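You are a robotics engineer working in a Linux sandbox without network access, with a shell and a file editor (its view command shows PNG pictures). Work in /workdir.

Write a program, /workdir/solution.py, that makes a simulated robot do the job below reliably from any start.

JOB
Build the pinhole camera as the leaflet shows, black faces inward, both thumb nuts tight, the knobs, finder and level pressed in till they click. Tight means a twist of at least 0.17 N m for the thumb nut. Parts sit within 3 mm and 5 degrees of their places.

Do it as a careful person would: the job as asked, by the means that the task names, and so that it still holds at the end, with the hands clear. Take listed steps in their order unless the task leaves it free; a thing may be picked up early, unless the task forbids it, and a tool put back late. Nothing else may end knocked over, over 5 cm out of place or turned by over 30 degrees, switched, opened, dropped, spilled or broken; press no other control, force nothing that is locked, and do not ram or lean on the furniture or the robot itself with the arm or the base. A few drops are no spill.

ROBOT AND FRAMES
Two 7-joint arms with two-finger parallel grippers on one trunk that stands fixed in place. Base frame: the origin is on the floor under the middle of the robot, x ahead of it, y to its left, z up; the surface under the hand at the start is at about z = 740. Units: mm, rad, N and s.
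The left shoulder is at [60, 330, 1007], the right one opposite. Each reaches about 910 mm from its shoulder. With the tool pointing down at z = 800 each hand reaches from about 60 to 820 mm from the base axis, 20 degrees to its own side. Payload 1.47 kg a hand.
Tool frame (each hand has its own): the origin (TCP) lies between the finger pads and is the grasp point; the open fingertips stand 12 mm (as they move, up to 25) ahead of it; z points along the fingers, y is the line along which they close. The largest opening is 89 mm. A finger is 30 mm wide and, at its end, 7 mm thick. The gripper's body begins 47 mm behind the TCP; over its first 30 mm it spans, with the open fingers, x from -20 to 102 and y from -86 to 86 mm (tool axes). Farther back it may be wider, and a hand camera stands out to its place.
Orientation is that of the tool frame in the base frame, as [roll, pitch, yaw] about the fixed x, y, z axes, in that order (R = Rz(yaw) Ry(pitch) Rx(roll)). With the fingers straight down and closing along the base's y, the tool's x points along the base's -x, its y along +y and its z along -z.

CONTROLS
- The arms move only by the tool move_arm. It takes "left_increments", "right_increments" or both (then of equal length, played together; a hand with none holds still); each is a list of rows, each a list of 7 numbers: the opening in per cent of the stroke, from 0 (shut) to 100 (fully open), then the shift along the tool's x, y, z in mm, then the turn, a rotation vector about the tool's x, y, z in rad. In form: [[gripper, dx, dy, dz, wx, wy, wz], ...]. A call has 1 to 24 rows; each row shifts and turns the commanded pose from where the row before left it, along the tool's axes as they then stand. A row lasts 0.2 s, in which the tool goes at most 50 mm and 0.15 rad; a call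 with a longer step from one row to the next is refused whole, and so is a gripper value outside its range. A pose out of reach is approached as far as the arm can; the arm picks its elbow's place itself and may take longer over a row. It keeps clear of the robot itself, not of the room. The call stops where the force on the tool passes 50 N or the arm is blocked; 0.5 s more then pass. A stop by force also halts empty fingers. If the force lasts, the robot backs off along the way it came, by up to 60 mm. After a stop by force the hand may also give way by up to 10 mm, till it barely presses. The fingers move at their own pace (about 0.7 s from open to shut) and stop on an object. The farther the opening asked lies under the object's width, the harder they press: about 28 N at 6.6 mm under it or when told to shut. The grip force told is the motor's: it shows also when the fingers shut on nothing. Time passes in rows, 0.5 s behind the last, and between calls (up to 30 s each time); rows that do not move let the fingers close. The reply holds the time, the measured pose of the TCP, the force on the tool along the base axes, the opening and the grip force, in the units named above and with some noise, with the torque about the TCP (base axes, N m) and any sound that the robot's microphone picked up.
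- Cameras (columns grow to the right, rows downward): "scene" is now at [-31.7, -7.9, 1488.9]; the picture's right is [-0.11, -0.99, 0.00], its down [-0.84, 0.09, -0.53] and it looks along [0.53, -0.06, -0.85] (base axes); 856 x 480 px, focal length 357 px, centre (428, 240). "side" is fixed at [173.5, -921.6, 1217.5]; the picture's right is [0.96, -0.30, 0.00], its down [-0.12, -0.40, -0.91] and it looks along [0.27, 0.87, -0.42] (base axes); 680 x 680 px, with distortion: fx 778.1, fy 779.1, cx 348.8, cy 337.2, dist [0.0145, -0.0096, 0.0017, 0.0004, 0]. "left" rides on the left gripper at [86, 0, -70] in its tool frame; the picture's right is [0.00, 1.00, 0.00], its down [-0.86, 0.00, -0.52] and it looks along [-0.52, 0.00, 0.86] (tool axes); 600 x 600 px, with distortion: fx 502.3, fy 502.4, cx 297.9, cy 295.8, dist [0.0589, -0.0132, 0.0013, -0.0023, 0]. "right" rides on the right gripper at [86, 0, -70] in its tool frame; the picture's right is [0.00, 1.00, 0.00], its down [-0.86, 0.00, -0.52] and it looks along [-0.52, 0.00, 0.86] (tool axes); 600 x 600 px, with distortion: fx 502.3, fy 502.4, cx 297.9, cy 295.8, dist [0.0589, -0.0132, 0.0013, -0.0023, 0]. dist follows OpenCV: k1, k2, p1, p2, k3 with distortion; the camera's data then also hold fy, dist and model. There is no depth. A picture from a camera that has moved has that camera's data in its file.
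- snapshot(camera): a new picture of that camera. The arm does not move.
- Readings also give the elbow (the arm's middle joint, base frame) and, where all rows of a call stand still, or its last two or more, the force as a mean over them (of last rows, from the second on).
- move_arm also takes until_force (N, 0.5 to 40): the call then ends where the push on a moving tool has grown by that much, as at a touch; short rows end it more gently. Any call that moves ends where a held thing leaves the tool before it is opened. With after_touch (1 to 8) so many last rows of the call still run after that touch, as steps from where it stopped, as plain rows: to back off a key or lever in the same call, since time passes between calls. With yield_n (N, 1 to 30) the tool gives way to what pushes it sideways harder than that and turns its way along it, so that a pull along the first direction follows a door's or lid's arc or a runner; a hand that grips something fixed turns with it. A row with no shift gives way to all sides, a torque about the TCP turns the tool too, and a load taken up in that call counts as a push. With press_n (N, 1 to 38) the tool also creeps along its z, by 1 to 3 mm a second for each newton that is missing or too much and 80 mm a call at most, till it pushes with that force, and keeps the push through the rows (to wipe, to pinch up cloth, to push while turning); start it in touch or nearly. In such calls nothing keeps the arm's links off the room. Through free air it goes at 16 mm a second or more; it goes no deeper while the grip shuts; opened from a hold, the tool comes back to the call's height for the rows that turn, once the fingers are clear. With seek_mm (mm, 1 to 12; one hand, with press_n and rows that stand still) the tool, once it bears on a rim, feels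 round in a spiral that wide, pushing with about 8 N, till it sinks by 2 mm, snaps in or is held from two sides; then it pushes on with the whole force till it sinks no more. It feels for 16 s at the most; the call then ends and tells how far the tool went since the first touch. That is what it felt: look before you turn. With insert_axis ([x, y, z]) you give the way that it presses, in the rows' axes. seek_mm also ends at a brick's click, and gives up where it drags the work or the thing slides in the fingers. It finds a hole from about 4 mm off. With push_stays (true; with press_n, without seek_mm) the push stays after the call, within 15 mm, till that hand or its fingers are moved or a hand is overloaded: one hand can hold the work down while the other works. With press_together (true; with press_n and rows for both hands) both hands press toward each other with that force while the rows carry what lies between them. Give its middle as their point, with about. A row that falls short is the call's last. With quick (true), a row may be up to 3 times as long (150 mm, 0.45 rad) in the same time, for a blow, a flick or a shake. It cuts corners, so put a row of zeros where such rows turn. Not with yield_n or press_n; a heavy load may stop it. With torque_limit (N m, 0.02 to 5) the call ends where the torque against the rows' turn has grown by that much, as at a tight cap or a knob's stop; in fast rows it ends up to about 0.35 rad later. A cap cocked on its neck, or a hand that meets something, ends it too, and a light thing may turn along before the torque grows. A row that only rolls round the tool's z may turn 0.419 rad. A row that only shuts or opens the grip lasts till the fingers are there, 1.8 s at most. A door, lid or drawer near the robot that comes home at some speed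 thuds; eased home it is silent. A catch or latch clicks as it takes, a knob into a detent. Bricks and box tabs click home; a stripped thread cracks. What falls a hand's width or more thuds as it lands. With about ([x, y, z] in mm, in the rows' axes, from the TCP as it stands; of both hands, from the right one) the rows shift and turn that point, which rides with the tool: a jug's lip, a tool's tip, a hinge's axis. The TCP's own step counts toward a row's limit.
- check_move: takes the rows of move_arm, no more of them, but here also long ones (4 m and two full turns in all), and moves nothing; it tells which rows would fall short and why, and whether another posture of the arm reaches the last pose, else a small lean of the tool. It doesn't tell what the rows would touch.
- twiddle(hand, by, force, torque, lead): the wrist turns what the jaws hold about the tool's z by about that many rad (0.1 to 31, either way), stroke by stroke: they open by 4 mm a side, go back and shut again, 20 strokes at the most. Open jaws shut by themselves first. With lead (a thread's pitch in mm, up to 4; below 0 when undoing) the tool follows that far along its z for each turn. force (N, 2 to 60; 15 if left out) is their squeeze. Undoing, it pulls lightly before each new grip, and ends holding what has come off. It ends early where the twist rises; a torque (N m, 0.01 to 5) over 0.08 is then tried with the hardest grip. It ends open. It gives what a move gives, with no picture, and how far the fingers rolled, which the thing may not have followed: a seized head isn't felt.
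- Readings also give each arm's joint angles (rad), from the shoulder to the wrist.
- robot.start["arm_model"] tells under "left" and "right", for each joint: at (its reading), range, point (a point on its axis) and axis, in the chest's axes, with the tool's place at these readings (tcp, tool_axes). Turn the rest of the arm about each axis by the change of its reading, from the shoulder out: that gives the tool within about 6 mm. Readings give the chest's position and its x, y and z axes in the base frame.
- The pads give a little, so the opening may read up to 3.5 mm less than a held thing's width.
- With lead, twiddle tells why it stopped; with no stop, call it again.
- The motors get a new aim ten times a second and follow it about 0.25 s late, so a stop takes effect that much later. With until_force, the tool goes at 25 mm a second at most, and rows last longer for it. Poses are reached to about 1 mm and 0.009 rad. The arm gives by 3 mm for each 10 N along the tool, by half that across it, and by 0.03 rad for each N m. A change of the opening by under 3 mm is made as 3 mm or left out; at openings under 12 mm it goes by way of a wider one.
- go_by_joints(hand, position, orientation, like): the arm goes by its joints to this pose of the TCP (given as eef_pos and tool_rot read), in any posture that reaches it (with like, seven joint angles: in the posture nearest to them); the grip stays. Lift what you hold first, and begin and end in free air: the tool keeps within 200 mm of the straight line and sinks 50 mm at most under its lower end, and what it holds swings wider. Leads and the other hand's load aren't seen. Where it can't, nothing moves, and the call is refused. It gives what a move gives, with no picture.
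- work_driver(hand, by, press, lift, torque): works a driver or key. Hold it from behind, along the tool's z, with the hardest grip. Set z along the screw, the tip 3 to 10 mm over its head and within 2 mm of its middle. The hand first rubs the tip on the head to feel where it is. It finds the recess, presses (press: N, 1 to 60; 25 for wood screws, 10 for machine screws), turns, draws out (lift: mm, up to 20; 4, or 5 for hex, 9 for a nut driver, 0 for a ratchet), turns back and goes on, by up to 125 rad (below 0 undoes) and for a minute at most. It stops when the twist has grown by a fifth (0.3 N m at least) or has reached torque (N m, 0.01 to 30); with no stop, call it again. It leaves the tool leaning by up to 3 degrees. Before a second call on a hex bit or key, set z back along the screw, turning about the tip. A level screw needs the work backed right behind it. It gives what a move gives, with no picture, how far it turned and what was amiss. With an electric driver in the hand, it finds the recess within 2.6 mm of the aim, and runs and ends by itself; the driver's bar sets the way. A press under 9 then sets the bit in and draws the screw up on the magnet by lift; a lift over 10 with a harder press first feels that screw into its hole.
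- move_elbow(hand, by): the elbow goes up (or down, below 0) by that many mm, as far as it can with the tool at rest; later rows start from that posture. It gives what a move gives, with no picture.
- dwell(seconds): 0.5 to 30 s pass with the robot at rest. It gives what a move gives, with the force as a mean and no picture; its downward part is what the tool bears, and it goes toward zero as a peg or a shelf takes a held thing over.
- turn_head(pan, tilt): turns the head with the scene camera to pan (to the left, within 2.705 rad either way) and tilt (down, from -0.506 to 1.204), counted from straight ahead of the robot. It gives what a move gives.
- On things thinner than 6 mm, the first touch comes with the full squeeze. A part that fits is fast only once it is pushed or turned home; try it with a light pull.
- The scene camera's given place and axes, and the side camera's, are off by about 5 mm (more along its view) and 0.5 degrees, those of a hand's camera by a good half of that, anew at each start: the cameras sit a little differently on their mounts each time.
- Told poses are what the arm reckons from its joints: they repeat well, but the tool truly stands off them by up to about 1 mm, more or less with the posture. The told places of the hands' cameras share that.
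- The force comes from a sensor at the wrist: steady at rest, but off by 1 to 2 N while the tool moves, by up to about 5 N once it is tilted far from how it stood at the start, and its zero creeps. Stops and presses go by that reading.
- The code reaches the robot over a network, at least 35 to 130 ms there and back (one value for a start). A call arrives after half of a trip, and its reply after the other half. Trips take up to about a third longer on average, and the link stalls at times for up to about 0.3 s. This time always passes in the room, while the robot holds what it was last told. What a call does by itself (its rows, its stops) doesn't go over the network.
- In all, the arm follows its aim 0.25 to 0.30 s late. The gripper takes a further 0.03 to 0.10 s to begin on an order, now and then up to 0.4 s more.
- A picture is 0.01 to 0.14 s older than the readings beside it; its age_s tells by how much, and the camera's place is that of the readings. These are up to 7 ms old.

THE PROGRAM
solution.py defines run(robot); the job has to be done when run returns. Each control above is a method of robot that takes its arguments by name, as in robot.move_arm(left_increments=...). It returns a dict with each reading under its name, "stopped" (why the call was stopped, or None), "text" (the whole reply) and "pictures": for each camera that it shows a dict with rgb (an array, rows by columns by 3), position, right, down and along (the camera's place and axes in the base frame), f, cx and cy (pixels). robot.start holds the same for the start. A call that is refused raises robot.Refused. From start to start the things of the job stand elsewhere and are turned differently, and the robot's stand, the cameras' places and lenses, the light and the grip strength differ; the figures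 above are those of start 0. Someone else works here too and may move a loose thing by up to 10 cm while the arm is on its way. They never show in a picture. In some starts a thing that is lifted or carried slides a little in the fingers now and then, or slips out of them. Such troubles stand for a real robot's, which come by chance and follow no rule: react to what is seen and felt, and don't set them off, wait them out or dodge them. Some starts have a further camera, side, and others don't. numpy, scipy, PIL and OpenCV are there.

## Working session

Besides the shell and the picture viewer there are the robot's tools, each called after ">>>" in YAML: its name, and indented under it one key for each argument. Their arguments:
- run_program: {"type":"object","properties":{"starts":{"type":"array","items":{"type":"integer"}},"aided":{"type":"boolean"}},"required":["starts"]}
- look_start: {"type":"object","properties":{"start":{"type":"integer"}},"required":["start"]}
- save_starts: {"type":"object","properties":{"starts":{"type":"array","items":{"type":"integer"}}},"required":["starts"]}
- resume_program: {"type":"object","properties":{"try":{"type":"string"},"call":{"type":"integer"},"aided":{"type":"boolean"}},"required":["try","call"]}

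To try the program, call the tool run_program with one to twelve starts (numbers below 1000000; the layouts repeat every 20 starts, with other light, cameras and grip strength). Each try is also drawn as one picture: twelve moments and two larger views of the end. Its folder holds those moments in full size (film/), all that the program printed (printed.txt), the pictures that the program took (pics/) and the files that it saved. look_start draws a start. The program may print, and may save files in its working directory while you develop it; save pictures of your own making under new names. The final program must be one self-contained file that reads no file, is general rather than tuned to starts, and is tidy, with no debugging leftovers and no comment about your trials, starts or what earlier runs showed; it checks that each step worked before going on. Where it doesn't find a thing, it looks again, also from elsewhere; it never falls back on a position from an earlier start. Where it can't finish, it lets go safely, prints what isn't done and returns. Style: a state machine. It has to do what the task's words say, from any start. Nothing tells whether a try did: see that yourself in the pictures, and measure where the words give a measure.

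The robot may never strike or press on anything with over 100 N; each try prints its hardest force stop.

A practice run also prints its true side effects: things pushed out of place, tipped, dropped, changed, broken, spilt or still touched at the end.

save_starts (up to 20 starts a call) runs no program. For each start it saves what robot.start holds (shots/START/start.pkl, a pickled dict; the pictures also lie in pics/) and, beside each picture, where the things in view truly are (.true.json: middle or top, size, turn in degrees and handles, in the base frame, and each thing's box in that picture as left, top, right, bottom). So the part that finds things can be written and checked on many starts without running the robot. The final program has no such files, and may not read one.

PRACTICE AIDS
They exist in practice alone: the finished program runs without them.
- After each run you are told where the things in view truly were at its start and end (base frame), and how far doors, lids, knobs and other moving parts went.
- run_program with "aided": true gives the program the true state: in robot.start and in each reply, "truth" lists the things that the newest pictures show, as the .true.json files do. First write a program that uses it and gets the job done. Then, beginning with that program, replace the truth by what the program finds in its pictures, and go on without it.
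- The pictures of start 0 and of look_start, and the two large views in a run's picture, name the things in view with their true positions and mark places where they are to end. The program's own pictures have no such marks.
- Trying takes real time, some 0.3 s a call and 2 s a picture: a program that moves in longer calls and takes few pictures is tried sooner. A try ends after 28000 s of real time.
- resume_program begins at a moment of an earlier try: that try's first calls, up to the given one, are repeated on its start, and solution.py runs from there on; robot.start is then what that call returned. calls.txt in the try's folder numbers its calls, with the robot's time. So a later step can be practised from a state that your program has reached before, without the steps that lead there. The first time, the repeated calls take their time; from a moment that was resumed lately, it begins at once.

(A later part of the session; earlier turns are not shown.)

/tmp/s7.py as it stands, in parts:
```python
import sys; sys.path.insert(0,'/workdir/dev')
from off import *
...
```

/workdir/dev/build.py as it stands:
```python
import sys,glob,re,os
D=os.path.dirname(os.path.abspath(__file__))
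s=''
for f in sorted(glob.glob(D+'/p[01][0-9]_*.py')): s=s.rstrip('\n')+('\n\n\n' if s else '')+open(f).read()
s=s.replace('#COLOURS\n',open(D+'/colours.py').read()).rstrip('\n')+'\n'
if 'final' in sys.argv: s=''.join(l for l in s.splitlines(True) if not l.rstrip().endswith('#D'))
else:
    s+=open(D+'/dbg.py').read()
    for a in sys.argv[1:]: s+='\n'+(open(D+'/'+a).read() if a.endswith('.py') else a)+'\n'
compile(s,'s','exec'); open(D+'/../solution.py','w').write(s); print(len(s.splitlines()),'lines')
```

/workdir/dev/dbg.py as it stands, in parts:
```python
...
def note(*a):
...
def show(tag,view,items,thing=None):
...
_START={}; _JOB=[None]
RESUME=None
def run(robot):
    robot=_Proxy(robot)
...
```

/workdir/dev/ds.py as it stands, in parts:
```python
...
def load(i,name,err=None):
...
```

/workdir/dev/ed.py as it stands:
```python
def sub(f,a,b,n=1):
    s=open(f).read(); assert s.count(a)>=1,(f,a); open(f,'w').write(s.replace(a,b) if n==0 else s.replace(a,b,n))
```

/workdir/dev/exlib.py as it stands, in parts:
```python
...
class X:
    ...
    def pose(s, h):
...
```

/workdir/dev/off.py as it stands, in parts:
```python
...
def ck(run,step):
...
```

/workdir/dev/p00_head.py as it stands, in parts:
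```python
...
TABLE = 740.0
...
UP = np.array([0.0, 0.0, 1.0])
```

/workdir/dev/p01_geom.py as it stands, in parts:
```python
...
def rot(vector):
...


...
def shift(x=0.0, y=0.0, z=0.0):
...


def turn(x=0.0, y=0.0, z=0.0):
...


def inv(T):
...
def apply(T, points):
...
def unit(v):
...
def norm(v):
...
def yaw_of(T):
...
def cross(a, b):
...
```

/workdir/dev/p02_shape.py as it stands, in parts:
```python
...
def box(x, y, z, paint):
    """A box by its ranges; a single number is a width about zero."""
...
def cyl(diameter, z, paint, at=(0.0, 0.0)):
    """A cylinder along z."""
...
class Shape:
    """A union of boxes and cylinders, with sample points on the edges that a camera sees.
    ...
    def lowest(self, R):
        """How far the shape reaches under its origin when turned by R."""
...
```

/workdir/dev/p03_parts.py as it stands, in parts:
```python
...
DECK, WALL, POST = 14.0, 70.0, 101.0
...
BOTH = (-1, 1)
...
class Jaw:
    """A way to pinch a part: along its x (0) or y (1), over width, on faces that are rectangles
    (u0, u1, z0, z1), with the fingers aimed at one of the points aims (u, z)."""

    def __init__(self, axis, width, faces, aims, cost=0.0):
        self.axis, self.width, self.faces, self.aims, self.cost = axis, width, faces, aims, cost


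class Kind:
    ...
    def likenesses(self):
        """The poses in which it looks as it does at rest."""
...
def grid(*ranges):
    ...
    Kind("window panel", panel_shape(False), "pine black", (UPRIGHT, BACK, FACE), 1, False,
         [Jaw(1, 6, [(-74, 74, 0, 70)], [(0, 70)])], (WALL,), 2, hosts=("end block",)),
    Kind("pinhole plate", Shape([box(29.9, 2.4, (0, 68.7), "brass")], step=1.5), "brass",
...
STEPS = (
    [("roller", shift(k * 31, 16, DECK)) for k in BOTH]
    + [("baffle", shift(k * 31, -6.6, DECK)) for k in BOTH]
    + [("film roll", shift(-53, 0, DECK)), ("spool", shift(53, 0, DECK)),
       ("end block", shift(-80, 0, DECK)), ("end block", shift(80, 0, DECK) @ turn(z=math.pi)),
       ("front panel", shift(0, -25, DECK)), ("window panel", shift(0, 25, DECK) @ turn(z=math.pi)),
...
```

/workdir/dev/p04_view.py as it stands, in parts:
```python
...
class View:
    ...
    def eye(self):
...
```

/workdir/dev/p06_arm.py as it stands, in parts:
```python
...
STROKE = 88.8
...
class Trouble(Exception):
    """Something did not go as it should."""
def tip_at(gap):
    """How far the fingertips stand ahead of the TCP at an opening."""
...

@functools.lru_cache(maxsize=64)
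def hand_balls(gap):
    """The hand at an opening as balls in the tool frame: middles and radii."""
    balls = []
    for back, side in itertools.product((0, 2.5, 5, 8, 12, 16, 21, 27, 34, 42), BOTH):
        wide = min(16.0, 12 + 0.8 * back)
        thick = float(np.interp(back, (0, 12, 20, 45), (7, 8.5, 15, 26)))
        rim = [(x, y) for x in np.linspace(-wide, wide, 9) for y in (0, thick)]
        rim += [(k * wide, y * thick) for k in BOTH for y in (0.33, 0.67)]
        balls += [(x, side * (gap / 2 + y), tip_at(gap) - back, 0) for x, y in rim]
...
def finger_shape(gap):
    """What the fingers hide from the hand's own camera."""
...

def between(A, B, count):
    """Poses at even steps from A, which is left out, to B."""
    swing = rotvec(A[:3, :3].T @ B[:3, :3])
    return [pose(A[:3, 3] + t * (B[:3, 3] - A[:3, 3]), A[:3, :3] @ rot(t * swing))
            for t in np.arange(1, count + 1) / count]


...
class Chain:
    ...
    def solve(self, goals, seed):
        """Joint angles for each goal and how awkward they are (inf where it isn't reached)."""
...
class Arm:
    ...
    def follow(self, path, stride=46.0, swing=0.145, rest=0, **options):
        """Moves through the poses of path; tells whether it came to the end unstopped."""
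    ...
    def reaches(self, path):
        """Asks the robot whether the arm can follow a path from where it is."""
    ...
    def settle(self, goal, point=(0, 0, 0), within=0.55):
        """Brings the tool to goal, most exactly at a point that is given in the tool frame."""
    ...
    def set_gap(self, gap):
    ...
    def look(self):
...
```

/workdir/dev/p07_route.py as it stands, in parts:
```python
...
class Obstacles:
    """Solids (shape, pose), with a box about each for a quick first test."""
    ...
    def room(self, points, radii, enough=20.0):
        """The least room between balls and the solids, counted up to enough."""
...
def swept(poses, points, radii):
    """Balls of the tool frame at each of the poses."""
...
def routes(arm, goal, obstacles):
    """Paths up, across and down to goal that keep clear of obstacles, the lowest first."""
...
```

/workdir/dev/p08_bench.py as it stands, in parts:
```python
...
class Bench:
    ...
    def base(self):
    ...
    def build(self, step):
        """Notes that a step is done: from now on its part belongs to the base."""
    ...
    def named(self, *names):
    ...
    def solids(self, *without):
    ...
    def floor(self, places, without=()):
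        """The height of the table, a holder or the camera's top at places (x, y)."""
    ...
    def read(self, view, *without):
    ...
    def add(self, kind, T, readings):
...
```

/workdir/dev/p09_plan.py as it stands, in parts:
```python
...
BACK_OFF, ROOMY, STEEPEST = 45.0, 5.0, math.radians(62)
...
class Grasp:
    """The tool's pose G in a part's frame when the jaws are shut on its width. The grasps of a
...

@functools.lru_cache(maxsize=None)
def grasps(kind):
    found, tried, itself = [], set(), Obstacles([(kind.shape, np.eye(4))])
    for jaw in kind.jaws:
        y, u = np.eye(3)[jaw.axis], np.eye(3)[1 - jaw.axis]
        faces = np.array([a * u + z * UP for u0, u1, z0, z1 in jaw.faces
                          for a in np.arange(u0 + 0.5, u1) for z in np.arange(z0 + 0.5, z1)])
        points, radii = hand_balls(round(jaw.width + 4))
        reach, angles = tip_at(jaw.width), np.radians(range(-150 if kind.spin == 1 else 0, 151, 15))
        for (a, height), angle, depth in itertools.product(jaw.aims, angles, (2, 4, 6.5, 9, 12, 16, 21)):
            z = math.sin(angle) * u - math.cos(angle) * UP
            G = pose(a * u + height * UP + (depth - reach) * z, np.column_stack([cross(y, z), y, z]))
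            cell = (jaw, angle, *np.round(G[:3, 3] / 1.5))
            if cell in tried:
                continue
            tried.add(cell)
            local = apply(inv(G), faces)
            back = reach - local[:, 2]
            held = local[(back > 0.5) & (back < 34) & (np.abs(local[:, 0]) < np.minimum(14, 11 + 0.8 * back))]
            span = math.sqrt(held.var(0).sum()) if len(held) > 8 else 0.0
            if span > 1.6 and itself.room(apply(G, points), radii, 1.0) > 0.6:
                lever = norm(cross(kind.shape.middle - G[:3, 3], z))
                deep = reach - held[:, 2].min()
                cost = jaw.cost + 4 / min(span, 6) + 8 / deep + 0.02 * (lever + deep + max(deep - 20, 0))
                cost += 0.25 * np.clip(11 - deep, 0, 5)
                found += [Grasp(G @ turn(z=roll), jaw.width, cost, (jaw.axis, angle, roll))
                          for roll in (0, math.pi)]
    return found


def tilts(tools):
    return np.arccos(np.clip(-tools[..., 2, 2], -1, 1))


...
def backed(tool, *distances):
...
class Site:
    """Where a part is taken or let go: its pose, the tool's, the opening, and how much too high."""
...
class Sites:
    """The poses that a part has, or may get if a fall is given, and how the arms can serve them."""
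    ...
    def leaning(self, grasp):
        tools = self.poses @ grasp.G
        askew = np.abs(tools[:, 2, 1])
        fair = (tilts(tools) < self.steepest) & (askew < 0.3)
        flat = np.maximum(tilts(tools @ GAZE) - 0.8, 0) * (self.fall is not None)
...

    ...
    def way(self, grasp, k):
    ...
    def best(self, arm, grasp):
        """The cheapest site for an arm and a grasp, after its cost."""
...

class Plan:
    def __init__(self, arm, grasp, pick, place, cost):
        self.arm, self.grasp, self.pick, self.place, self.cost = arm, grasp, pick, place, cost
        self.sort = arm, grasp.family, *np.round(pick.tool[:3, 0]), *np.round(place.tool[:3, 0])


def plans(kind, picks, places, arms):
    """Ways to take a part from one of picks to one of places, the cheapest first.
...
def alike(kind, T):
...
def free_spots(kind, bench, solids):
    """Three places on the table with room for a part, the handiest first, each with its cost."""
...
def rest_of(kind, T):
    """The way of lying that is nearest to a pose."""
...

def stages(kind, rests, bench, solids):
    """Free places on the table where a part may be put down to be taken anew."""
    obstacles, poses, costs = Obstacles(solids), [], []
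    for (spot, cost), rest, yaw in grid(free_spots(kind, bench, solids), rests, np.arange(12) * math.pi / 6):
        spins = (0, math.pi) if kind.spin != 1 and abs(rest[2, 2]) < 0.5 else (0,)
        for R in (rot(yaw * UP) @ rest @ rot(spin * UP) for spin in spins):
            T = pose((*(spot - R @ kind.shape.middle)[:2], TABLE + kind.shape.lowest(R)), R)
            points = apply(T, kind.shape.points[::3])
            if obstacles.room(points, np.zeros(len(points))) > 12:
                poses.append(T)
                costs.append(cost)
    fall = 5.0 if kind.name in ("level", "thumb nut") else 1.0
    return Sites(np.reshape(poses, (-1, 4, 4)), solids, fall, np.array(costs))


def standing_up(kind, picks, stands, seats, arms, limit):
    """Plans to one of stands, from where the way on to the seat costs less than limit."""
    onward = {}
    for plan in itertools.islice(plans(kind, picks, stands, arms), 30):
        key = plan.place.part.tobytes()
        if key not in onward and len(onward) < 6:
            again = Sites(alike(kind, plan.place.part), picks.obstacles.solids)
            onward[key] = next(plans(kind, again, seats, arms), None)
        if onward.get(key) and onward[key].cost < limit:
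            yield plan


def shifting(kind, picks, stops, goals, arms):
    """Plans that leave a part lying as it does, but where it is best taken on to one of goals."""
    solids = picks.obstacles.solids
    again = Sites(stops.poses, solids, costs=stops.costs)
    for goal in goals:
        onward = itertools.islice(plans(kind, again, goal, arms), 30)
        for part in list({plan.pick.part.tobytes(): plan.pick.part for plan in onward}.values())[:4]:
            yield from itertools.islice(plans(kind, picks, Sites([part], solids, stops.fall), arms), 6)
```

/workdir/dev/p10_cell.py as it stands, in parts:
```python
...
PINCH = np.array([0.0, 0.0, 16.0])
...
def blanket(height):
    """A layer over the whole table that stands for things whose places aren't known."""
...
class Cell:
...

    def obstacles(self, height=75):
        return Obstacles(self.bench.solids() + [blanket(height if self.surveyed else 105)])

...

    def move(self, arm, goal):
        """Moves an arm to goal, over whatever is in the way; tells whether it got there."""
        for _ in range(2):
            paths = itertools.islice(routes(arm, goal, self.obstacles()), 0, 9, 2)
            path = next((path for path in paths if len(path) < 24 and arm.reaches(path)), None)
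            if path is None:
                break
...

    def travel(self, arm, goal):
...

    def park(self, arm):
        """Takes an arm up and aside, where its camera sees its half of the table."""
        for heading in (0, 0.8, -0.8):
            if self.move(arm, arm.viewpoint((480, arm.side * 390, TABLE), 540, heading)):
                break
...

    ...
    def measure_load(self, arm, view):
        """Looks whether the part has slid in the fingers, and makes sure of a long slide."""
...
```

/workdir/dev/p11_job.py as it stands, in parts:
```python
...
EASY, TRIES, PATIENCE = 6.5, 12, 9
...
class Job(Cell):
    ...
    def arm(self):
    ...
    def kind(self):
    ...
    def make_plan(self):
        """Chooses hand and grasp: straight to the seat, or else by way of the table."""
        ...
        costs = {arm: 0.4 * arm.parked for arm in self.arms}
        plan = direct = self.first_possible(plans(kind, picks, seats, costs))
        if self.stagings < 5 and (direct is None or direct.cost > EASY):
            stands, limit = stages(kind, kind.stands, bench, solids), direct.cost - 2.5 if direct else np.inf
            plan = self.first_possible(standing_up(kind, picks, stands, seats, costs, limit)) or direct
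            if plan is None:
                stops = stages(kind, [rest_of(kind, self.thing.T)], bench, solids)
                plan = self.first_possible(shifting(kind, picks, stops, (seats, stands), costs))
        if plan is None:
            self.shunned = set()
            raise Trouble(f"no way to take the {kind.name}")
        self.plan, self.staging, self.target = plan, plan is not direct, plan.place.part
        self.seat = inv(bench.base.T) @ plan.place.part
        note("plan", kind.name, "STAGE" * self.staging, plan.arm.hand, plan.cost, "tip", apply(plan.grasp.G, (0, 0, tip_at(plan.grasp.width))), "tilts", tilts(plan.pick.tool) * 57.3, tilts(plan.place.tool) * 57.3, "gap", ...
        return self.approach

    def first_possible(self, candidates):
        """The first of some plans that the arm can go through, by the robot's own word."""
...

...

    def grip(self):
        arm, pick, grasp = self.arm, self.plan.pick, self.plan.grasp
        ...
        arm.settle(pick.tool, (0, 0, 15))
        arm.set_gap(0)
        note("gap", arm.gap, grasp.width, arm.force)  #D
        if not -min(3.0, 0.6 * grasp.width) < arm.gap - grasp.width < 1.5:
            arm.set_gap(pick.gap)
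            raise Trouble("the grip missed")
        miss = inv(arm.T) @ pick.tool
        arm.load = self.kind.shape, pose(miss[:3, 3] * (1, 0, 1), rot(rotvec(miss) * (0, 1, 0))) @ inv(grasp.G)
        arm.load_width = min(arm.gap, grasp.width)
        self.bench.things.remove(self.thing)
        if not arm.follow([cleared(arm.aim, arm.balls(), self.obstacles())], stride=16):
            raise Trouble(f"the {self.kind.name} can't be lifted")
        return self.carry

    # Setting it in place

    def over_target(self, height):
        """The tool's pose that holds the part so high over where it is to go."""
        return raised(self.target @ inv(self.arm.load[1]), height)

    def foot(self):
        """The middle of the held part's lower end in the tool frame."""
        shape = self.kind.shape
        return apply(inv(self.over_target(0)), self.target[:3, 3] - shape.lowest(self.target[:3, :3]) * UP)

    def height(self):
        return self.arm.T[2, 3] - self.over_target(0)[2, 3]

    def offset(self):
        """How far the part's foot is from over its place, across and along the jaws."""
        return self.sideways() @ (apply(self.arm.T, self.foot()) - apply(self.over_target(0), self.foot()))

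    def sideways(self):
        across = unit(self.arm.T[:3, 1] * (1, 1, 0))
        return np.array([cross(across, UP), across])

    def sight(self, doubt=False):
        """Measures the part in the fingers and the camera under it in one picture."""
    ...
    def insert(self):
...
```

```bash
cd /workdir/dev; cat > /tmp/e4.py <<'E'
import sys; sys.path.insert(0,'/workdir/dev')
from ed import sub
s=open('p09_plan.py').read()
a=s.index('@functools.lru_cache(maxsize=None)\ndef grasps'); b=s.index('def tilts(')
s=s[:a]+'''def finger_poses(kind, jaw):
    """The tool's poses for a jaw, with their angles: at some depths past each of its aims, and as
    deep as the table allows under a part that lies on it."""
    y, u, up = jaw.frame[:3, 1], jaw.frame[:3, 0], jaw.frame[:3, 2]
    points, radii = hand_balls(round(jaw.width))
    floors = [(-rest[2] * (k, k, 1), kind.shape.lowest(rest)) for rest in kind.rests if abs(rest[2] @ y) < 0.1
              for k in (BOTH if kind.spin != 1 else (1,))]
    for (a, height), angle in grid(jaw.aims, np.radians(range(-150 if kind.spin == 1 else 0, 151, 15))):
        z = math.sin(angle) * u - math.cos(angle) * up
        G = pose(apply(jaw.frame, (a, 0, height)) - tip_at(jaw.width) * z, np.column_stack([cross(y, z), y, z]))
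        deepest = [(far - 1.2 - (apply(G, points) @ down + radii).max()) / (z @ down)
                   for down, far in floors if z @ down > 0.45]
        for depth in [depth for depth in deepest if depth < 21] + [2, 4, 6.5, 9, 12, 16, 21]:
            yield G @ shift(z=depth), angle


@functools.lru_cache(maxsize=None)
def grasps(kind):
    """The ways to hold a part. A good one covers much of it, near its middle, and goes deep."""
    found, itself = [], Obstacles([(kind.shape, np.eye(4))])
    for number, jaw in enumerate(kind.jaws):
        faces = apply(jaw.frame, [(a, 0, z) for u0, u1, z0, z1 in jaw.faces
                                  for a in np.arange(u0 + 0.5, u1) for z in np.arange(z0 + 0.5, z1)])
        points, radii = hand_balls(round(jaw.width + 4))
        reach, tried = tip_at(jaw.width), set()
        for G, angle in finger_poses(kind, jaw):
            cell, local = (angle, *np.round(G[:3, 3] / 1.5)), apply(inv(G), faces)
            back = reach - local[:, 2]
            held = local[(back > 0.5) & (back < 34) & (np.abs(local[:, 0]) < np.minimum(14, 11 + 0.8 * back))]
            span = math.sqrt(held.var(0).sum()) if len(held) > 8 and cell not in tried else 0.0
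            tried.add(cell)
            if span > 1.6 and itself.room(apply(G, points), radii, 1.0) > 0.6:
                lever, deep = norm(cross(kind.shape.middle - G[:3, 3], G[:3, 2])), reach - held[:, 2].min()
                cost = (jaw.cost + 4 / min(span, 6) + 8 / deep + 0.25 * np.clip(11 - deep, 0, 5)
                        + 0.02 * (lever + deep + max(deep - 20, 0)))
                found += [Grasp(G @ turn(z=roll), jaw.width, cost, (jaw.axis, angle, roll)) for roll in (0, math.pi)]
    return found


'''+s[b:]
s=s.replace('for number, jaw in enumerate(kind.jaws):','for jaw in kind.jaws:')
s=s.replace('(askew < 0.3)','(askew < (0.3 if self.fall is not None or len(self.poses) > 4 else 0.55))')
open('p09_plan.py','w').write(s)
sub('p03_parts.py','''    """A way to pinch a part: along its x (0) or y (1), over width, on faces that are rectangles
    (u0, u1, z0, z1), with the fingers aimed at one of the points aims (u, z)."""

    def __init__(self, axis, width, faces, aims, cost=0.0):
        self.axis, self.width, self.faces, self.aims, self.cost = axis, width, faces, aims, cost
''','''    """A way to pinch a part along one of its axes, over width, on faces that are rectangles
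    (u0, u1, v0, v1), with the fingers aimed at one of the points aims (u, v). u and v are the other
    two axes in their order; frame has them for its x and z."""

    def __init__(self, axis, width, faces, aims, cost=0.0):
        self.axis, self.width, self.faces, self.aims, self.cost = axis, width, faces, aims, cost
        u, v = np.delete(np.eye(3), axis, 0)
        self.frame = pose(UP * width / 2 * (axis == 2), np.column_stack([u, cross(v, u), v]))
''')
E
python /tmp/e4.py; python build.py; cat > /tmp/s8.py <<'E'
import sys; sys.path.insert(0,'/workdir/dev')
from off import *
import off
def chain(j,thing,depth=0):
    out=''; j.thing=thing; j.stagings=0; j.shunned=set(); j.within_reach=lambda p:True
    while True:
        t=time.time()
        try: j.make_plan()
        except Trouble: return out+' NOWAY(%.0fs)'%(time.time()-t)
        p=j.plan; hand=getattr(p,'then',None)
        out+=' %s%s%.1f/%d-%d'%('H' if hand else 'S'*j.staging,p.arm.hand[0],p.cost,tilts(p.pick.tool)*57.3+.5,tilts(p.place.tool)*57.3+.5)+('e%d'%p.place.early if p.place.early>1 else '')+('(%.0fs)'%(time.time()-t) if time.time()-t>6 else '')
        if hand: out+='>%.1f/%d-%d'%(hand.cost,tilts(hand.pick.tool)*57.3+.5,tilts(hand.place.tool)*57.3+.5)
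        if not j.staging or hand: return out
        thing.T=p.place.part; thing.slotted=False; j.stagings+=1
if __name__=='__main__':
  for run in sys.argv[1:]:
    j=ck(run,0); b=j.bench; line=run
    for step in range(19):
        j.step=step; things=b.named(j.kind.name); seat=(b.base.T@STEPS[step][1])[:3,3]
        if things:
            th=min(things,key=lambda t:norm(t.middle-seat)); line+=' |'+j.kind.name[:4]+chain(j,th); b.things.remove(th)
        else: line+=' |MISSING '+j.kind.name
        b.build(step)
    print(line,flush=True)
E
export OMP_NUM_THREADS=1; python /tmp/s7.py -q | grep -v found; (python /tmp/s8.py -q 024_start4{0,1,2,3,4,6} > /tmp/o1 2>&1 & python /tmp/s8.py -q 024_start4{7,8,9} 024_start5{0,1,2} >/tmp/o2 2>&1; wait); cat /tmp/o1 /tmp/o2
```

```text
2614 lines
===== 024_start41 11
place [463.36  72.9  824.  ] [0. 0. 1.]
t 1.7091453075408936
===== 024_start40 11
place [ 680.   -440.    740.05] [0. 0. 1.]
t 2.1995346546173096
===== 024_start50 11
place [461.96  34.75 824.  ] [0. 0. 1.]
t 1.0492501258850098
===== 024_start44 3
place [380.  20. 740.] [0. 0. 1.]
t 1.7735817432403564
===== 024_start48 8
place [522.58 129.82 749.  ] [0. 1. 0.]
t 1.534451961517334
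===== 024_start49 8
place [410.18 -77.43 749.  ] [0. 1. 0.]
t 1.1917023658752441
024_start40 |roll r1.5/0-0 |roll r1.5/0-0 |baff r2.5/15-15 |baff l2.6/0-0 |film r1.7/0-0 |spoo r4.1/15-15e1 |end  r1.5/0-0 |end  r1.8/0-0 |fron l2.0/0-0 |wind l2.1/0-0 |pinh r4.4/0-0e16 |top  r2.9/0-0e8 |thum r2.7/0-0 |thum l3.0/0-0 |knob l9.9/45-45e4(10s) |knob l8.8/60-30e4(10s) |leve r3.0/0-0(6s) |find r1.6/0-0 |shut r2.4/0-0e2
024_start41 |roll r1.5/0-0 |roll r1.5/0-0 |baff l2.5/0-0 |baff l2.5/0-0 |film r1.9/0-0 |spoo r4.1/15-15e1 |end  r2.0/0-0 |end  r1.9/0-0 |fron Sl8.8/30-60 r1.6/0-0 |wind l2.1/0-0 |pinh l4.9/0-0e16 |top  r3.1/0-0e8 |thum l2.9/0-0 |thum r3.0/0-0 |knob Sl2.8/0-0 r8.7/30-60e4(7s) |knob Sr4.4/30-30(8s) Sr4.4/30-30(8s) Sr4.4/30-30(7s) Sr4.4/30-30(7s) Sr4.4/30-30(8s) NOWAY(0s) |leve r3.2/0-0(8s) |find r2.2/0-0e2 |shut l3.0/0-0e2
024_start42 |roll r1.5/0-0 |roll r1.5/0-0 |baff l2.4/0-0 |baff l2.4/0-0 |film l2.2/0-0 |spoo l4.6/15-15e1 |end  l2.1/0-0 |end  r2.2/15-15 |fron Sl8.9/30-60 l2.1/0-0 |wind l2.2/0-0 |pinh l5.0/0-0e16 |top  r3.3/0-0e8 |thum r2.5/0-0 |thum r2.8/0-0 |knob Sr2.7/15-15 r9.0/60-30e4(7s) |knob l5.2/15-45e2 |leve r3.3/0-0(6s) |find r10.2/30-60 |shut l3.0/0-0e2
024_start43 |roll r1.5/0-0 |roll r1.5/0-0 |baff l2.5/0-0 |baff l2.5/0-0 |film r2.1/15-15 |spoo r4.2/15-15e1 |end  l2.5/15-15 |end  l2.1/0-0 |fron l2.1/0-0 |wind l2.2/0-0 |pinh l5.0/0-0e16 |top  r3.1/0-0e8 |thum r2.7/0-0 |thum r2.6/0-0 |knob r7.9/15-45e4(8s) |knob Sr2.5/0-0(7s) l9.1/30-60e4(8s) |leve l9.5/45-45(13s) |find r6.9/60-30 |shut l3.0/0-0e2
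024_start44 |roll r1.5/0-0 |roll r1.5/0-0 |baff r2.5/15-15 |baff l2.6/0-0 |film r1.7/0-0 |spoo r4.1/15-15e1 |end  r1.5/0-0 |end  r1.7/0-0 |fron Sl5.7/15-15 Sr7.7/45-45 l2.1/0-0 |wind l2.0/0-0 |pinh r4.6/0-0e16 |top  r3.1/0-0e8 |thum r2.6/0-0 |thum Sl4.8/19-30 r2.5/0-0 |knob r6.5/15-45e4 |knob Sr2.8/15-15(7s) r8.5/60-30e4(7s) |leve r3.0/0-0 |find Sr3.6/0-0 l5.2/45-45 |shut l2.9/0-0e2
024_start46 |roll r1.5/0-0 |roll r1.5/0-0 |baff r2.2/0-0 |baff l2.4/0-0 |film r1.7/0-0 |spoo r4.4/15-15e1 |end  r1.8/0-0 |end  r1.8/0-0 |fron Sl9.5/30-60 l2.1/0-0 |wind l2.1/0-0 |pinh r4.5/0-0e16 |top  r3.1/0-0e8 |thum r2.9/0-0 |thum r2.7/0-0 |knob Sr2.4/0-0(6s) r9.2/60-30e4(9s) |knob l5.2/45-15e2 |leve r3.2/0-0(6s) |find Sr5.7/30-30 r8.8/45-45e2 |shut r2.5/0-0e2
024_start47 |roll r1.5/0-0 |roll r1.5/0-0 |baff l2.5/0-0 |baff l2.5/0-0 |film l2.1/0-0 |spoo r4.3/15-15e1 |end  r1.6/0-0 |end  l2.2/0-0 |fron Sr8.0/45-45 r1.8/0-0 |wind l2.2/0-0 |pinh l4.9/0-0e16 |top  r3.0/0-0e8 |thum l2.9/0-0 |thum l2.9/0-0 |knob r9.1/30-60e4(10s) |knob Sr7.7/30-60 Sr2.6/0-0(8s) r8.5/30-60e4(11s) |leve r3.3/0-0(8s) |find Sr4.2/0-0 r4.7/45-45 |shut l2.9/0-0e2
024_start48 |roll r1.5/0-0 |roll r1.5/0-0 |baff l2.5/0-0 |baff l2.5/0-0 |film r1.8/0-0 |spoo r4.1/15-15e1 |end  r1.6/0-0 |end  r1.7/0-0 |fron Sl5.7/15-15 Sr7.7/45-45 r1.8/0-0 |wind l2.0/0-0 |pinh r4.7/0-0e16 |top  r3.0/0-0e8 |thum l2.9/0-0 |thum r2.5/0-0 |knob r9.6/30-60e4(9s) |knob r6.0/30-30e4(9s) |leve r3.5/0-0(7s) |find r6.4/30-60 |shut r2.7/0-0e2
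024_start49 |roll r1.5/0-0 |roll r1.5/0-0 |baff r2.0/0-0 |baff r2.4/15-15 |film r5.7/30-30 |spoo r4.1/15-15e1 |end  r1.7/0-0 |end  Sr10.4/45-45(7s) r1.7/0-0 |fron Sl5.4/15-15 Sr7.9/45-45 r1.8/0-0 |wind l2.1/0-0 |pinh r5.0/15-15e16 |top  r3.1/0-0e8 |thum r2.8/0-0 |thum r2.9/0-0 |knob l8.5/60-30e4(8s) |knob r4.7/30-30e4 |leve r3.1/0-0(8s) |find Sr5.5/30-60 Sr1.9/0-0 l8.5/60-30e2(7s) |shut r4.7/15-15
024_start50 |roll r1.9/0-0 |roll r1.9/0-0 |baff l2.0/0-0 |baff l2.0/0-0 |film l1.8/0-0 |spoo l4.2/15-15e1 |end  l1.7/0-0 |end  l1.7/0-0 |fron l1.8/0-0 |wind l1.7/0-0 |pinh l4.6/0-0e16 |top  r3.5/0-0e8 |thum l2.5/0-0 |thum r3.3/0-0 |knob l8.7/30-60e4(7s) |knob l4.8/30-30e4 |leve l3.3/0-0 |find r2.3/0-0 |shut l2.6/0-0e2
024_start51 |roll r1.5/0-0 |roll r1.5/0-0 |baff l2.4/0-0 |baff l2.4/0-0 |film r1.7/0-0 |spoo l4.6/15-15e1 |end  l2.1/0-0 |end  r2.2/0-0 |fron Sr7.9/45-45 l2.1/0-0 |wind l2.1/0-0 |pinh l5.0/0-0e16 |top  r3.3/0-0e8 |thum r4.3/0-0 |thum r2.9/0-0 |knob Sr2.5/0-0 r8.5/30-60e4(7s) |knob Sr7.3/30-60 r8.8/30-60e4(8s) |leve r3.1/0-0(6s) |find r1.6/0-0 |shut l3.0/0-0e2
024_start52 |roll r1.5/0-0 |roll r1.5/0-0 |baff l2.6/0-0 |baff l2.5/0-0 |film r1.9/0-0 |spoo r4.2/15-15e1 |end  r2.1/0-0 |end  r1.8/0-0 |fron Sl9.4/45-45 r2.0/0-0 |wind l2.1/0-0 |pinh l4.9/0-0e16 |top  r3.4/0-0e8 |thum r3.6/0-0 |thum r2.9/0-0 |knob r9.7/45-45e4(7s) |knob r9.9/30-60e4(8s) |leve r4.5/0-0(9s) |find Sl2.3/0-0 l5.7/45-45 |shut l2.9/0-0e2
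```

```bash
cd /workdir/dev; cat > /tmp/s9.py <<'E'
import sys; sys.path.insert(0,'/workdir/dev'); sys.path.insert(0,'/tmp')
from s8 import *
j=ck('024_start41',0); b=j.bench
print([(t.middle,t.T[2,2]) for t in b.named('knob')], b.base.T[:3,3], yaw_of(b.base.T)*57.3)
for step in range(15):
    j.step=step; seat=(b.base.T@STEPS[step][1])[:3,3]
    th=min(b.named(j.kind.name),key=lambda t:norm(t.middle-seat)); b.things.remove(th); b.build(step)
j.step=15; th=b.named('knob')[0]; kind=j.kind; solids=b.solids(th); seat=b.base.T@STEPS[15][1]
picks=Sites(alike(kind,th.T),solids); seats=Sites([seat@l for l in kind.likenesses()],solids,kind.fall)
costs={a:0 for a in j.arms}
stands=stages(kind,kind.stands,b,solids)
for nm,g in (('direct',plans(kind,picks,seats,costs)),('stand',plans(kind,picks,stands,costs)),('again',plans(kind,Sites(stands.poses,solids),seats,costs))):
    for p in itertools.islice(g,4): print(nm,p.arm.hand,round(p.cost,1),p.grasp.width,round(p.grasp.cost,1),tilts(p.pick.tool)*57.3,tilts(p.place.tool)*57.3,p.pick.part[:3,3],p.place.part[:3,3],p.place.part[2,2])
E
OMP_NUM_THREADS=1 python /tmp/s9.py -q
```

```text
[(array([569.73, 163.14, 752.2 ]), np.float64(-0.0013325785441203786)), (array([ 664.73, -180.8 ,  755.43]), np.float64(-0.9999999383480869))] [463.65  73.71 740.  ] 87.70405343899289
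stand right 7.4 4 3.5 30.020628012348098 60.004419683565054 [ 664.73 -180.8   755.83] [339.65 160.2  752.2 ] 6.123233995736766e-17
stand right 7.4 4 3.6 30.020628012348098 60.004419683565054 [ 664.73 -180.8   755.83] [339.65 160.2  752.2 ] 6.123233995736766e-17
stand left 7.7 4 3.5 30.010317419809017 60.004419683565054 [ 664.73 -180.8   755.83] [339.65  59.8  752.2 ] 6.123233995736766e-17
stand left 7.7 4 3.6 30.010317419809017 60.004419683565054 [ 664.73 -180.8   755.83] [339.65  59.8  752.2 ] 6.123233995736766e-17
again right 7.9 24.4 3.2 60.00441968356504 30.002209841782513 [340.35 159.8  752.2 ] [465.78 126.67 832.  ] 1.0
again right 8.0 24.4 2.7 60.00441968356504 30.002209841782513 [340.35 159.8  752.2 ] [465.78 126.67 832.  ] 1.0
again left 8.1 24.4 3.2 60.00441968356504 30.002209841782513 [340.35  60.2  752.2 ] [465.78 126.67 832.  ] 1.0
again left 8.2 24.4 2.7 60.00441968356504 30.002209841782513 [340.35  60.2  752.2 ] [465.78 126.67 832.  ] 1.0
```

```bash
cd /workdir/dev; cat > /tmp/e5.py <<'E'
import sys; sys.path.insert(0,'/workdir/dev')
from ed import sub
s=open('p09_plan.py').read()
a=s.index('def stages(')
s=s[:a]+'''def stages(kind, rests, bench, solids):
    """Free places on the table where a part may be put down to be taken anew."""
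    obstacles, poses, costs = Obstacles(solids), [], []
    for (spot, cost), rest, yaw in grid(free_spots(kind, bench, solids), rests, np.arange(12) * math.pi / 6):
        spins = (0, math.pi) if kind.spin != 1 and abs(rest[2, 2]) < 0.5 else (0,)
        for R in (rot(yaw * UP) @ rest @ rot(spin * UP) for spin in spins):
            T = pose((*(spot - R @ kind.shape.middle)[:2], TABLE + kind.shape.lowest(R)), R)
            points = apply(T, kind.shape.points[::3])
            if obstacles.room(points, np.zeros(len(points))) > 12:
                poses.append(T)
                costs.append(cost)
    fall = 5.0 if kind.name in ("level", "thumb nut") else 1.0
    return Sites(np.reshape(poses, (-1, 4, 4)), solids, fall, np.array(costs))


def leading_on(kind, stops, goals, arms, limit=np.inf):
    """Adds to the cost of each of stops that of the way on to goals, which must be under limit."""
    again, onward = Sites(stops.poses, stops.obstacles.solids), np.full(len(stops.poses), np.inf)
    for goal in goals:
        for plan in itertools.islice(plans(kind, again, goal, arms), 150):
            strain = again.strain(plan.arm, plan.grasp)
            onward = np.minimum(onward, plan.cost + strain - strain.min())
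            if plan.cost > min(limit, onward.min() + 3):
                break
    stops.costs = stops.costs + np.where(onward < limit, onward, np.inf)
    return stops


def servings(kind, sites, arm):
    """The cheaper ways for an arm to serve one of sites: cost, grasp and site, none much like another."""
    ways = {}
    for grasp in sorted(grasps(kind), key=lambda grasp: grasp.cost):
        key = grasp.family, *np.round(apply(grasp.G, (0, 0, tip_at(grasp.width))) / 16)
        if key not in ways and np.isfinite(sites.leaning(grasp).min()):
            cost, site = sites.best(arm, grasp)
            if site:
                ways[key] = cost + grasp.cost, grasp, site
    return sorted(ways.values(), key=lambda way: way[0])[:40]


def meeting(kind, giver, give, taker, take):
    """A pose in the air for a part in which both arms hold it easily, or None."""
    across = unit(give.G[:3, 2] - take.G[:3, 2] - (give.G - take.G)[:3, 3] / 250)
    other = unit(cross(across, np.eye(3)[np.abs(across).argmin()]))
    frame = pose(kind.shape.middle, np.column_stack([other, across, cross(other, across)]))
    poses = np.array([shift(450, 0, TABLE + 230) @ turn(z=yaw + math.pi * (giver.side > 0)) @ turn(y=pitch) @ inv(frame)
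                      for yaw, pitch in grid((0, -0.5, 0.5), np.arange(12) * math.pi / 6)])
    costs = sum(arm.chain.solve(poses @ grasp.G, arm.q)[1] + tilts(poses @ grasp.G) ** 2
                for arm, grasp in ((giver, give), (taker, take)))
    return poses[costs.argmin()] if costs.min() < 8 else None


def handovers(kind, picks, seats, arms):
    """Plans by which one hand takes a part and gives it to the other, which goes on by plan.then."""
    pairs = [(first[0] + second[0], giver, first, taker, second) for giver, taker in itertools.permutations(arms)
             for first, second in grid(servings(kind, picks, giver), servings(kind, seats, taker))]
    for cost, giver, (_, give, pick), taker, (_, take, seat) in sorted(pairs, key=lambda pair: pair[0])[:1500]:
        hand = Obstacles([(hand_shape(round(give.width + 12)), give.G)])
        if hand.room(*swept(backed(take.G, 0, BACK_OFF), *hand_balls(round(take.width + 16)))) > 12:
            part = meeting(kind, giver, give, taker, take)
            if part is not None:
                plan = Plan(giver, give, pick, Site(part, part @ give.G, give.width + 12, 0.0), cost)
                plan.then = Plan(taker, take, Site(part, part @ take.G, take.width + 16, 0.0), seat, cost)
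                yield plan

'''
s=s.replace('''class Plan:
    def __init__(self, arm, grasp, pick, place, cost):
        self.arm, self.grasp, self.pick, self.place, self.cost = arm, grasp, pick, place, cost
''','''class Plan:
    def __init__(self, arm, grasp, pick, place, cost):
        self.arm, self.grasp, self.pick, self.place, self.cost, self.then = arm, grasp, pick, place, cost, None
''')
s=s.replace("np.radians(range(-150 if kind.spin == 1 else 0, 151, 15))","np.radians(range(-165 if kind.spin == 1 else 0, 181, 15))")
open('p09_plan.py','w').write(s)
sub('p06_arm.py','''def between(A, B, count):''','''@functools.lru_cache(maxsize=64)
def hand_shape(gap):
    """A hand and its wrist, for the other hand to keep clear of."""
    body = [box(46, gap + 88, (-100, -20), "black"), box((0, 106), 64, (-125, -47), "black"),
            cyl(120, (-330, -75), "black")]
    return Shape(finger_shape(gap).solids + body, step=50)


def between(A, B, count):''')
sub('p03_parts.py','''[Jaw(1, 6, [(-74, 74, 0, 70)], [(0, 70)])], (WALL,), 2, hosts''','''(Jaw(1, 6, [(-74, 74, 0, 70)], [(0, 70)]), Jaw(2, 70, [(-74, 74, -3, 3)], grid((-56, -44, 44, 56), (0,)), 1.5)),
         (WALL,), 2, stands=(), hosts''')
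s=open('p11_job.py').read()
a=s.index('        plan = direct = self.first_possible'); b=s.index('        if plan is None:\n            self.shunned')
s=s[:a]+'''        plan = direct = self.first_possible(plans(kind, picks, seats, costs))
        if FORCE(self): plan = direct = self.first_possible(handovers(kind, picks, seats, costs)) or direct; direct = None if plan.then else direct  #D
        if FORCE(self) and plan.then: pass  #D
        #Delse:
        if self.stagings < 5 and (plan is None or plan.cost > EASY and not plan.then):
            limit = direct.cost - 2.5 if direct else np.inf
            stands = leading_on(kind, stages(kind, kind.stands, bench, solids), [seats], costs, limit)
            plan = self.first_possible(plans(kind, picks, stands, costs)) or direct
            if plan is None:
                stops = stages(kind, [rest_of(kind, self.thing.T)], bench, solids)
                stops = leading_on(kind, stops, [seats, stands], costs)
                plan = (self.first_possible(plans(kind, picks, stops, costs))
                        or self.first_possible(handovers(kind, picks, seats, costs)))
'''.replace("        if FORCE(self) and plan.then: pass  #D\n        #Delse:\n","")+s[b:]
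s=s.replace("(plan is None or plan.cost > EASY and not plan.then):","(direct is None or direct.cost > EASY):")
s=s.replace('''        if FORCE(self): plan = direct = self.first_possible(handovers(kind, picks, seats, costs)) or direct; direct = None if plan.then else direct  #D
''','')
s=s.replace('''        if plan is None:
            self.shunned = set()''','''        if FORCE(self): plan = self.first_possible(handovers(kind, picks, seats, costs)) or plan  #D
        if plan is None:
            self.shunned = set()''')
s=s.replace('''        self.plan, self.staging, self.target = plan, plan is not direct, plan.place.part
        self.seat = inv(bench.base.T) @ plan.place.part
''','''        self.adopt(plan, plan is not direct)
''')
s=s.replace('''    def first_possible(self''','''    def adopt(self, plan, staging):
        self.plan, self.staging, self.target = plan, staging, plan.place.part
        self.seat = inv(self.bench.base.T) @ plan.place.part

    def first_possible(self''')
s=s.replace('''            raise Trouble(f"the {self.kind.name} can't be lifted")
        return self.carry
''','''            raise Trouble(f"the {self.kind.name} can't be lifted")
        return self.hand_over if self.plan.then else self.carry

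    def hand_over(self):
        """Gives the part to the other hand, which takes it in the way that the seat needs."""
        giver, plan = self.arm, self.plan.then
        taker, shape = plan.arm, self.kind.shape
        self.shunned.add(self.plan.sort)
        if not self.travel(giver, self.plan.place.tool):
            raise Trouble(f"no way to carry the {self.kind.name}")
        self.measure_load(giver, giver.look())
        part, taker.grip = giver.T @ giver.load[1], 100 * plan.pick.gap / STROKE
        tool, hand = part @ plan.grasp.G, (hand_shape(round(giver.gap)), giver.T)
        if not (self.move(taker, tool @ shift(z=-70), [hand, (shape, part)]) and taker.reaches([tool])
                and taker.follow(backed(tool, 25, 0), stride=15, until_force=5)):
            raise Trouble("the hands don't get together")
        taker.settle(tool, PINCH)
        show("handover", taker.look(), [(shape, part)])  #D
        self.shut(taker, plan)
        taker.load, giver.load = (shape, inv(plan.grasp.G)), None
        giver.set_gap(self.plan.place.gap)
        giver.follow(backed(giver.aim, 70), stride=15)
        self.adopt(plan, False)
        self.park(giver, [(hand_shape(round(taker.gap)), taker.T), (shape, part)])
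        return self.carry
''')
s=s.replace('''        arm.set_gap(0)
        note("gap", arm.gap, grasp.width, arm.force)  #D
        if not -min(3.0, 0.6 * grasp.width) < arm.gap - grasp.width < 1.5:
            arm.set_gap(pick.gap)
            raise Trouble("the grip missed")
        miss''','''        self.shut(arm, self.plan)
        miss''')
s=s.replace('''        arm.load_width = min(arm.gap, grasp.width)
''','')
s=s.replace('''    def grip(self):''','''    def shut(self, arm, plan):
        """Shuts the fingers, which must stop at the width of the part."""
        width = plan.grasp.width
        arm.set_gap(0)
        note("gap", arm.gap, width, arm.force)  #D
        if not -min(3.0, 0.6 * width) < arm.gap - width < 1.5:
            arm.set_gap(plan.pick.gap)
            raise Trouble("the grip missed")
        arm.load_width = min(arm.gap, width)

    def grip(self):''')
open('p11_job.py','w').write(s)
sub('p10_cell.py','''    def obstacles(self, height=75):
        return Obstacles(self.bench.solids() + [blanket(height if self.surveyed else 105)])''','''    def obstacles(self, height=75, more=()):
        return Obstacles([*self.bench.solids(), *more, blanket(height if self.surveyed else 105)])''')
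sub('p10_cell.py','''    def move(self, arm, goal):
        """Moves an arm to goal, over whatever is in the way; tells whether it got there."""''','''    def move(self, arm, goal, more=()):
        """Moves an arm to goal, over what is in the way and any more solids; tells whether it got there."""''')
sub('p10_cell.py','routes(arm, goal, self.obstacles())','routes(arm, goal, self.obstacles(more=more))')
sub('p10_cell.py','def park(self, arm):','def park(self, arm, more=()):')
sub('p10_cell.py','540, heading)):','540, heading), more):')
sub('dbg.py','RESUME=None','RESUME=None\nFORCE=lambda job: False')
E
python /tmp/e5.py; python build.py; cat > /tmp/s10.py <<'E'
import sys; sys.path.insert(0,'/workdir/dev'); sys.path.insert(0,'/tmp')
from s8 import *
rng=np.random.default_rng(int(sys.argv[2]))
j=ck(sys.argv[1],0); b=j.bench; only=[int(x) for x in sys.argv[3:]]
for step in range(19):
    j.step=step; kind=j.kind; seat=(b.base.T@STEPS[step][1])[:3,3]
    th=min(b.named(kind.name),key=lambda t:norm(t.middle-seat))
    if step in (only or (1,3,4,5,7,8,9,10,11,13,15,16,17,18)):
        for n,rest in enumerate(kind.rests):
            line='%s rest %d:'%(kind.name,n)
            for _ in range(2):
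                while True:
                    R=rot(rng.uniform(0,6.28)*UP)@rest; p=np.array([rng.uniform(300,620),rng.uniform(-300,300)])
                    T=pose((*p,b.floor(p)+kind.shape.lowest(R)),R); P=apply(T,kind.shape.points)
                    if (b.floor(P[:,:2])==b.floor(p)).all() and Obstacles(b.solids(th)).room(P+UP*30*(b.floor(p)>741),np.zeros(len(P)))>15: break
                th.T=T; th.slotted=False; line+='  [%d %d %d]'%(*p,b.floor(p))+chain(j,th)
            print(line,flush=True)
    b.things.remove(th); b.build(step)
E
export OMP_NUM_THREADS=1; (timeout 560 python /tmp/s10.py -q 024_start43 1 1 3 4 5 7 8 9 10 11 > /tmp/o1 2>&1 & timeout 560 python /tmp/s10.py -q 024_start41 2 13 15 16 17 18 >/tmp/o2 2>&1; wait); cat /tmp/o1 /tmp/o2
```

```text
2688 lines
roller rest 0:  [430 29 740] r1.5/0-0  [552 -118 740] r1.5/0-0
roller rest 1:  [342 -58 740] Sr8.6/60-30 r1.5/0-0  [383 150 740] Sl10.0/60-30 r1.5/0-0
baffle rest 0:  [351 281 740] l2.4/0-0  [337 74 740] r2.1/0-0
baffle rest 1:  [383 203 740] Sl11.6/30-60 r2.1/0-0  [361 181 740] Sr11.5/45-45 r2.0/0-0
baffle rest 2:  [326 213 740] r6.1/30-60  [302 87 740] r6.4/30-60
film roll rest 0:  [348 -10 740] r1.7/0-0  [435 53 740] r1.7/0-0
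film roll rest 1:  [515 251 762] l6.2/30-60  [320 195 740] l5.7/30-60
spool rest 0:  [357 -62 740] r4.1/15-15e1  [383 -47 740] r4.1/15-15e1
spool rest 1:  [400 46 740] Sr11.1/30-60 r4.1/15-15e1  [491 250 762] Sl11.2/30-60 r4.1/15-15e1
end block rest 0:  [339 140 740] r1.7/0-0  [305 -117 740] r1.6/0-0
end block rest 1:  [383 209 740] Sr7.5/30-60 r1.7/0-0  [371 37 740] l6.3/45-45
end block rest 2:  [608 24 740] Sl7.5/0-0(8s) Sr8.8/45-45 r1.6/0-0  [359 104 740] Sr10.5/30-60 r1.7/0-0
end block rest 3:  [350 271 740] Sr7.8/45-45 r1.5/0-0  [355 -184 740] Sr7.8/45-45 r1.5/0-0
end block rest 4:  [383 -141 740] Sr7.8/45-45 r1.6/0-0  [331 144 740] Sl8.6/30-60 r1.6/0-0
front panel rest 0:  [306 -250 740] r1.6/0-0  [319 -244 740] r1.7/0-0
front panel rest 1:  [320 278 740] Sl9.8/45-45 r1.7/0-0  [423 36 740] Sr9.3/45-45 r1.5/0-0
front panel rest 2:  [380 -60 740] Sr9.5/45-45 r1.5/0-0  [318 84 740] Sr10.7/30-60 r1.5/0-0
window panel rest 0:  [321 -252 740] r1.5/0-0  [390 194 740] r1.6/0-0
window panel rest 1:  [340 183 740] Hr8.8/0-54>8.8/50-0  [356 76 740] Hr8.8/15-49>8.8/47-0
window panel rest 2:  [316 196 740] Hr8.8/15-44>8.8/48-0  [389 126 740] Hl8.7/15-49>8.7/47-0
pinhole plate rest 0:  [403 25 740] r4.5/0-0e16  [412 284 740] l4.9/0-0e16
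pinhole plate rest 1:  [367 295 740] Hl20.4/0-41(9s)>20.4/49-0  [425 19 740] Hr20.0/0-49(9s)>20.0/56-0
top plate rest 0:  [404 130 740] r4.7/0-0  [313 195 740] r4.2/0-0
top plate rest 1:  [328 200 740] Hl8.2/15-87(9s)>8.2/93-15  [341 14 740] Hl8.1/15-73(8s)>8.1/82-15
thumb nut rest 0:  [317 -135 740] r3.0/0-0  [479 -209 758] r2.9/0-0
thumb nut rest 1:  [609 109 740] Sr6.9/19-30e3 r2.5/0-0  [595 -17 740] r4.8/49-0
thumb nut rest 2:  [583 107 740] Sl13.1/0-0(9s) Sr12.7/0-0(9s) Sr12.7/0-0(9s) Sr12.7/0-0(9s) Sr12.7/0-0(10s) NOWAY(0s)  [506 -56 758] Sr11.0/45-45e5 r2.6/0-0
thumb nut rest 3:  [585 68 740] NOWAY(6s)  [459 115 832] NOWAY(20s)
knob rest 0:  [467 -170 758] r9.5/30-60e4(7s)  [312 121 740] r8.9/30-60e4(7s)
knob rest 1:  [611 55 740] Sr15.7/30-60(11s) Sr10.7/0-0(13s) Sr10.6/0-0(12s) Sr10.6/0-0(13s) Sr10.6/0-0(10s) NOWAY(1s)  [430 -182 758] Sr15.7/30-60(10s) Sr10.7/0-0(10s) Sr10.6/0-0(11s) Sr10.6/0-0(10s) Sr10.6/0-0(11s) NOWAY(1s)
knob rest 2:  [357 62 740] r6.6/0-60e4(9s)  [306 199 740] l5.2/30-30e4
level rest 0:  [461 262 762] l3.4/0-0(8s)  [608 -164 740] r3.0/0-0
level rest 1:  [477 -274 758] NOWAY(50s)  [596 170 740] NOWAY(52s)
level rest 2:  [442 -108 758] NOWAY(62s)  [424 -80 758] NOWAY(70s)
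finder rest 0:  [302 -211 740] r7.0/45-45e2  [440 -118 758] r7.6/45-45e2
finder rest 1:  [319 -174 740] r2.0/15-15  [612 68 740] r2.2/0-0e2
finder rest 2:  [381 72 740] Sl7.6/0-0(9s) r5.2/45-45  [611 63 740] r8.6/30-60
finder rest 3:  [314 229 740] Sl12.9/30-60 Sl8.9/0-0 Sr8.8/0-0 Sr8.8/0-0 Sr8.8/0-0 NOWAY(1s)  [528 -184 758] Sr12.3/30-60 Sr8.9/0-0 Sr8.8/0-0 Sr8.8/0-0 Sr8.8/0-0 NOWAY(1s)
shutter rest 0:  [392 -236 758] r2.6/0-0e2  [590 102 740] l2.9/0-0e2
```

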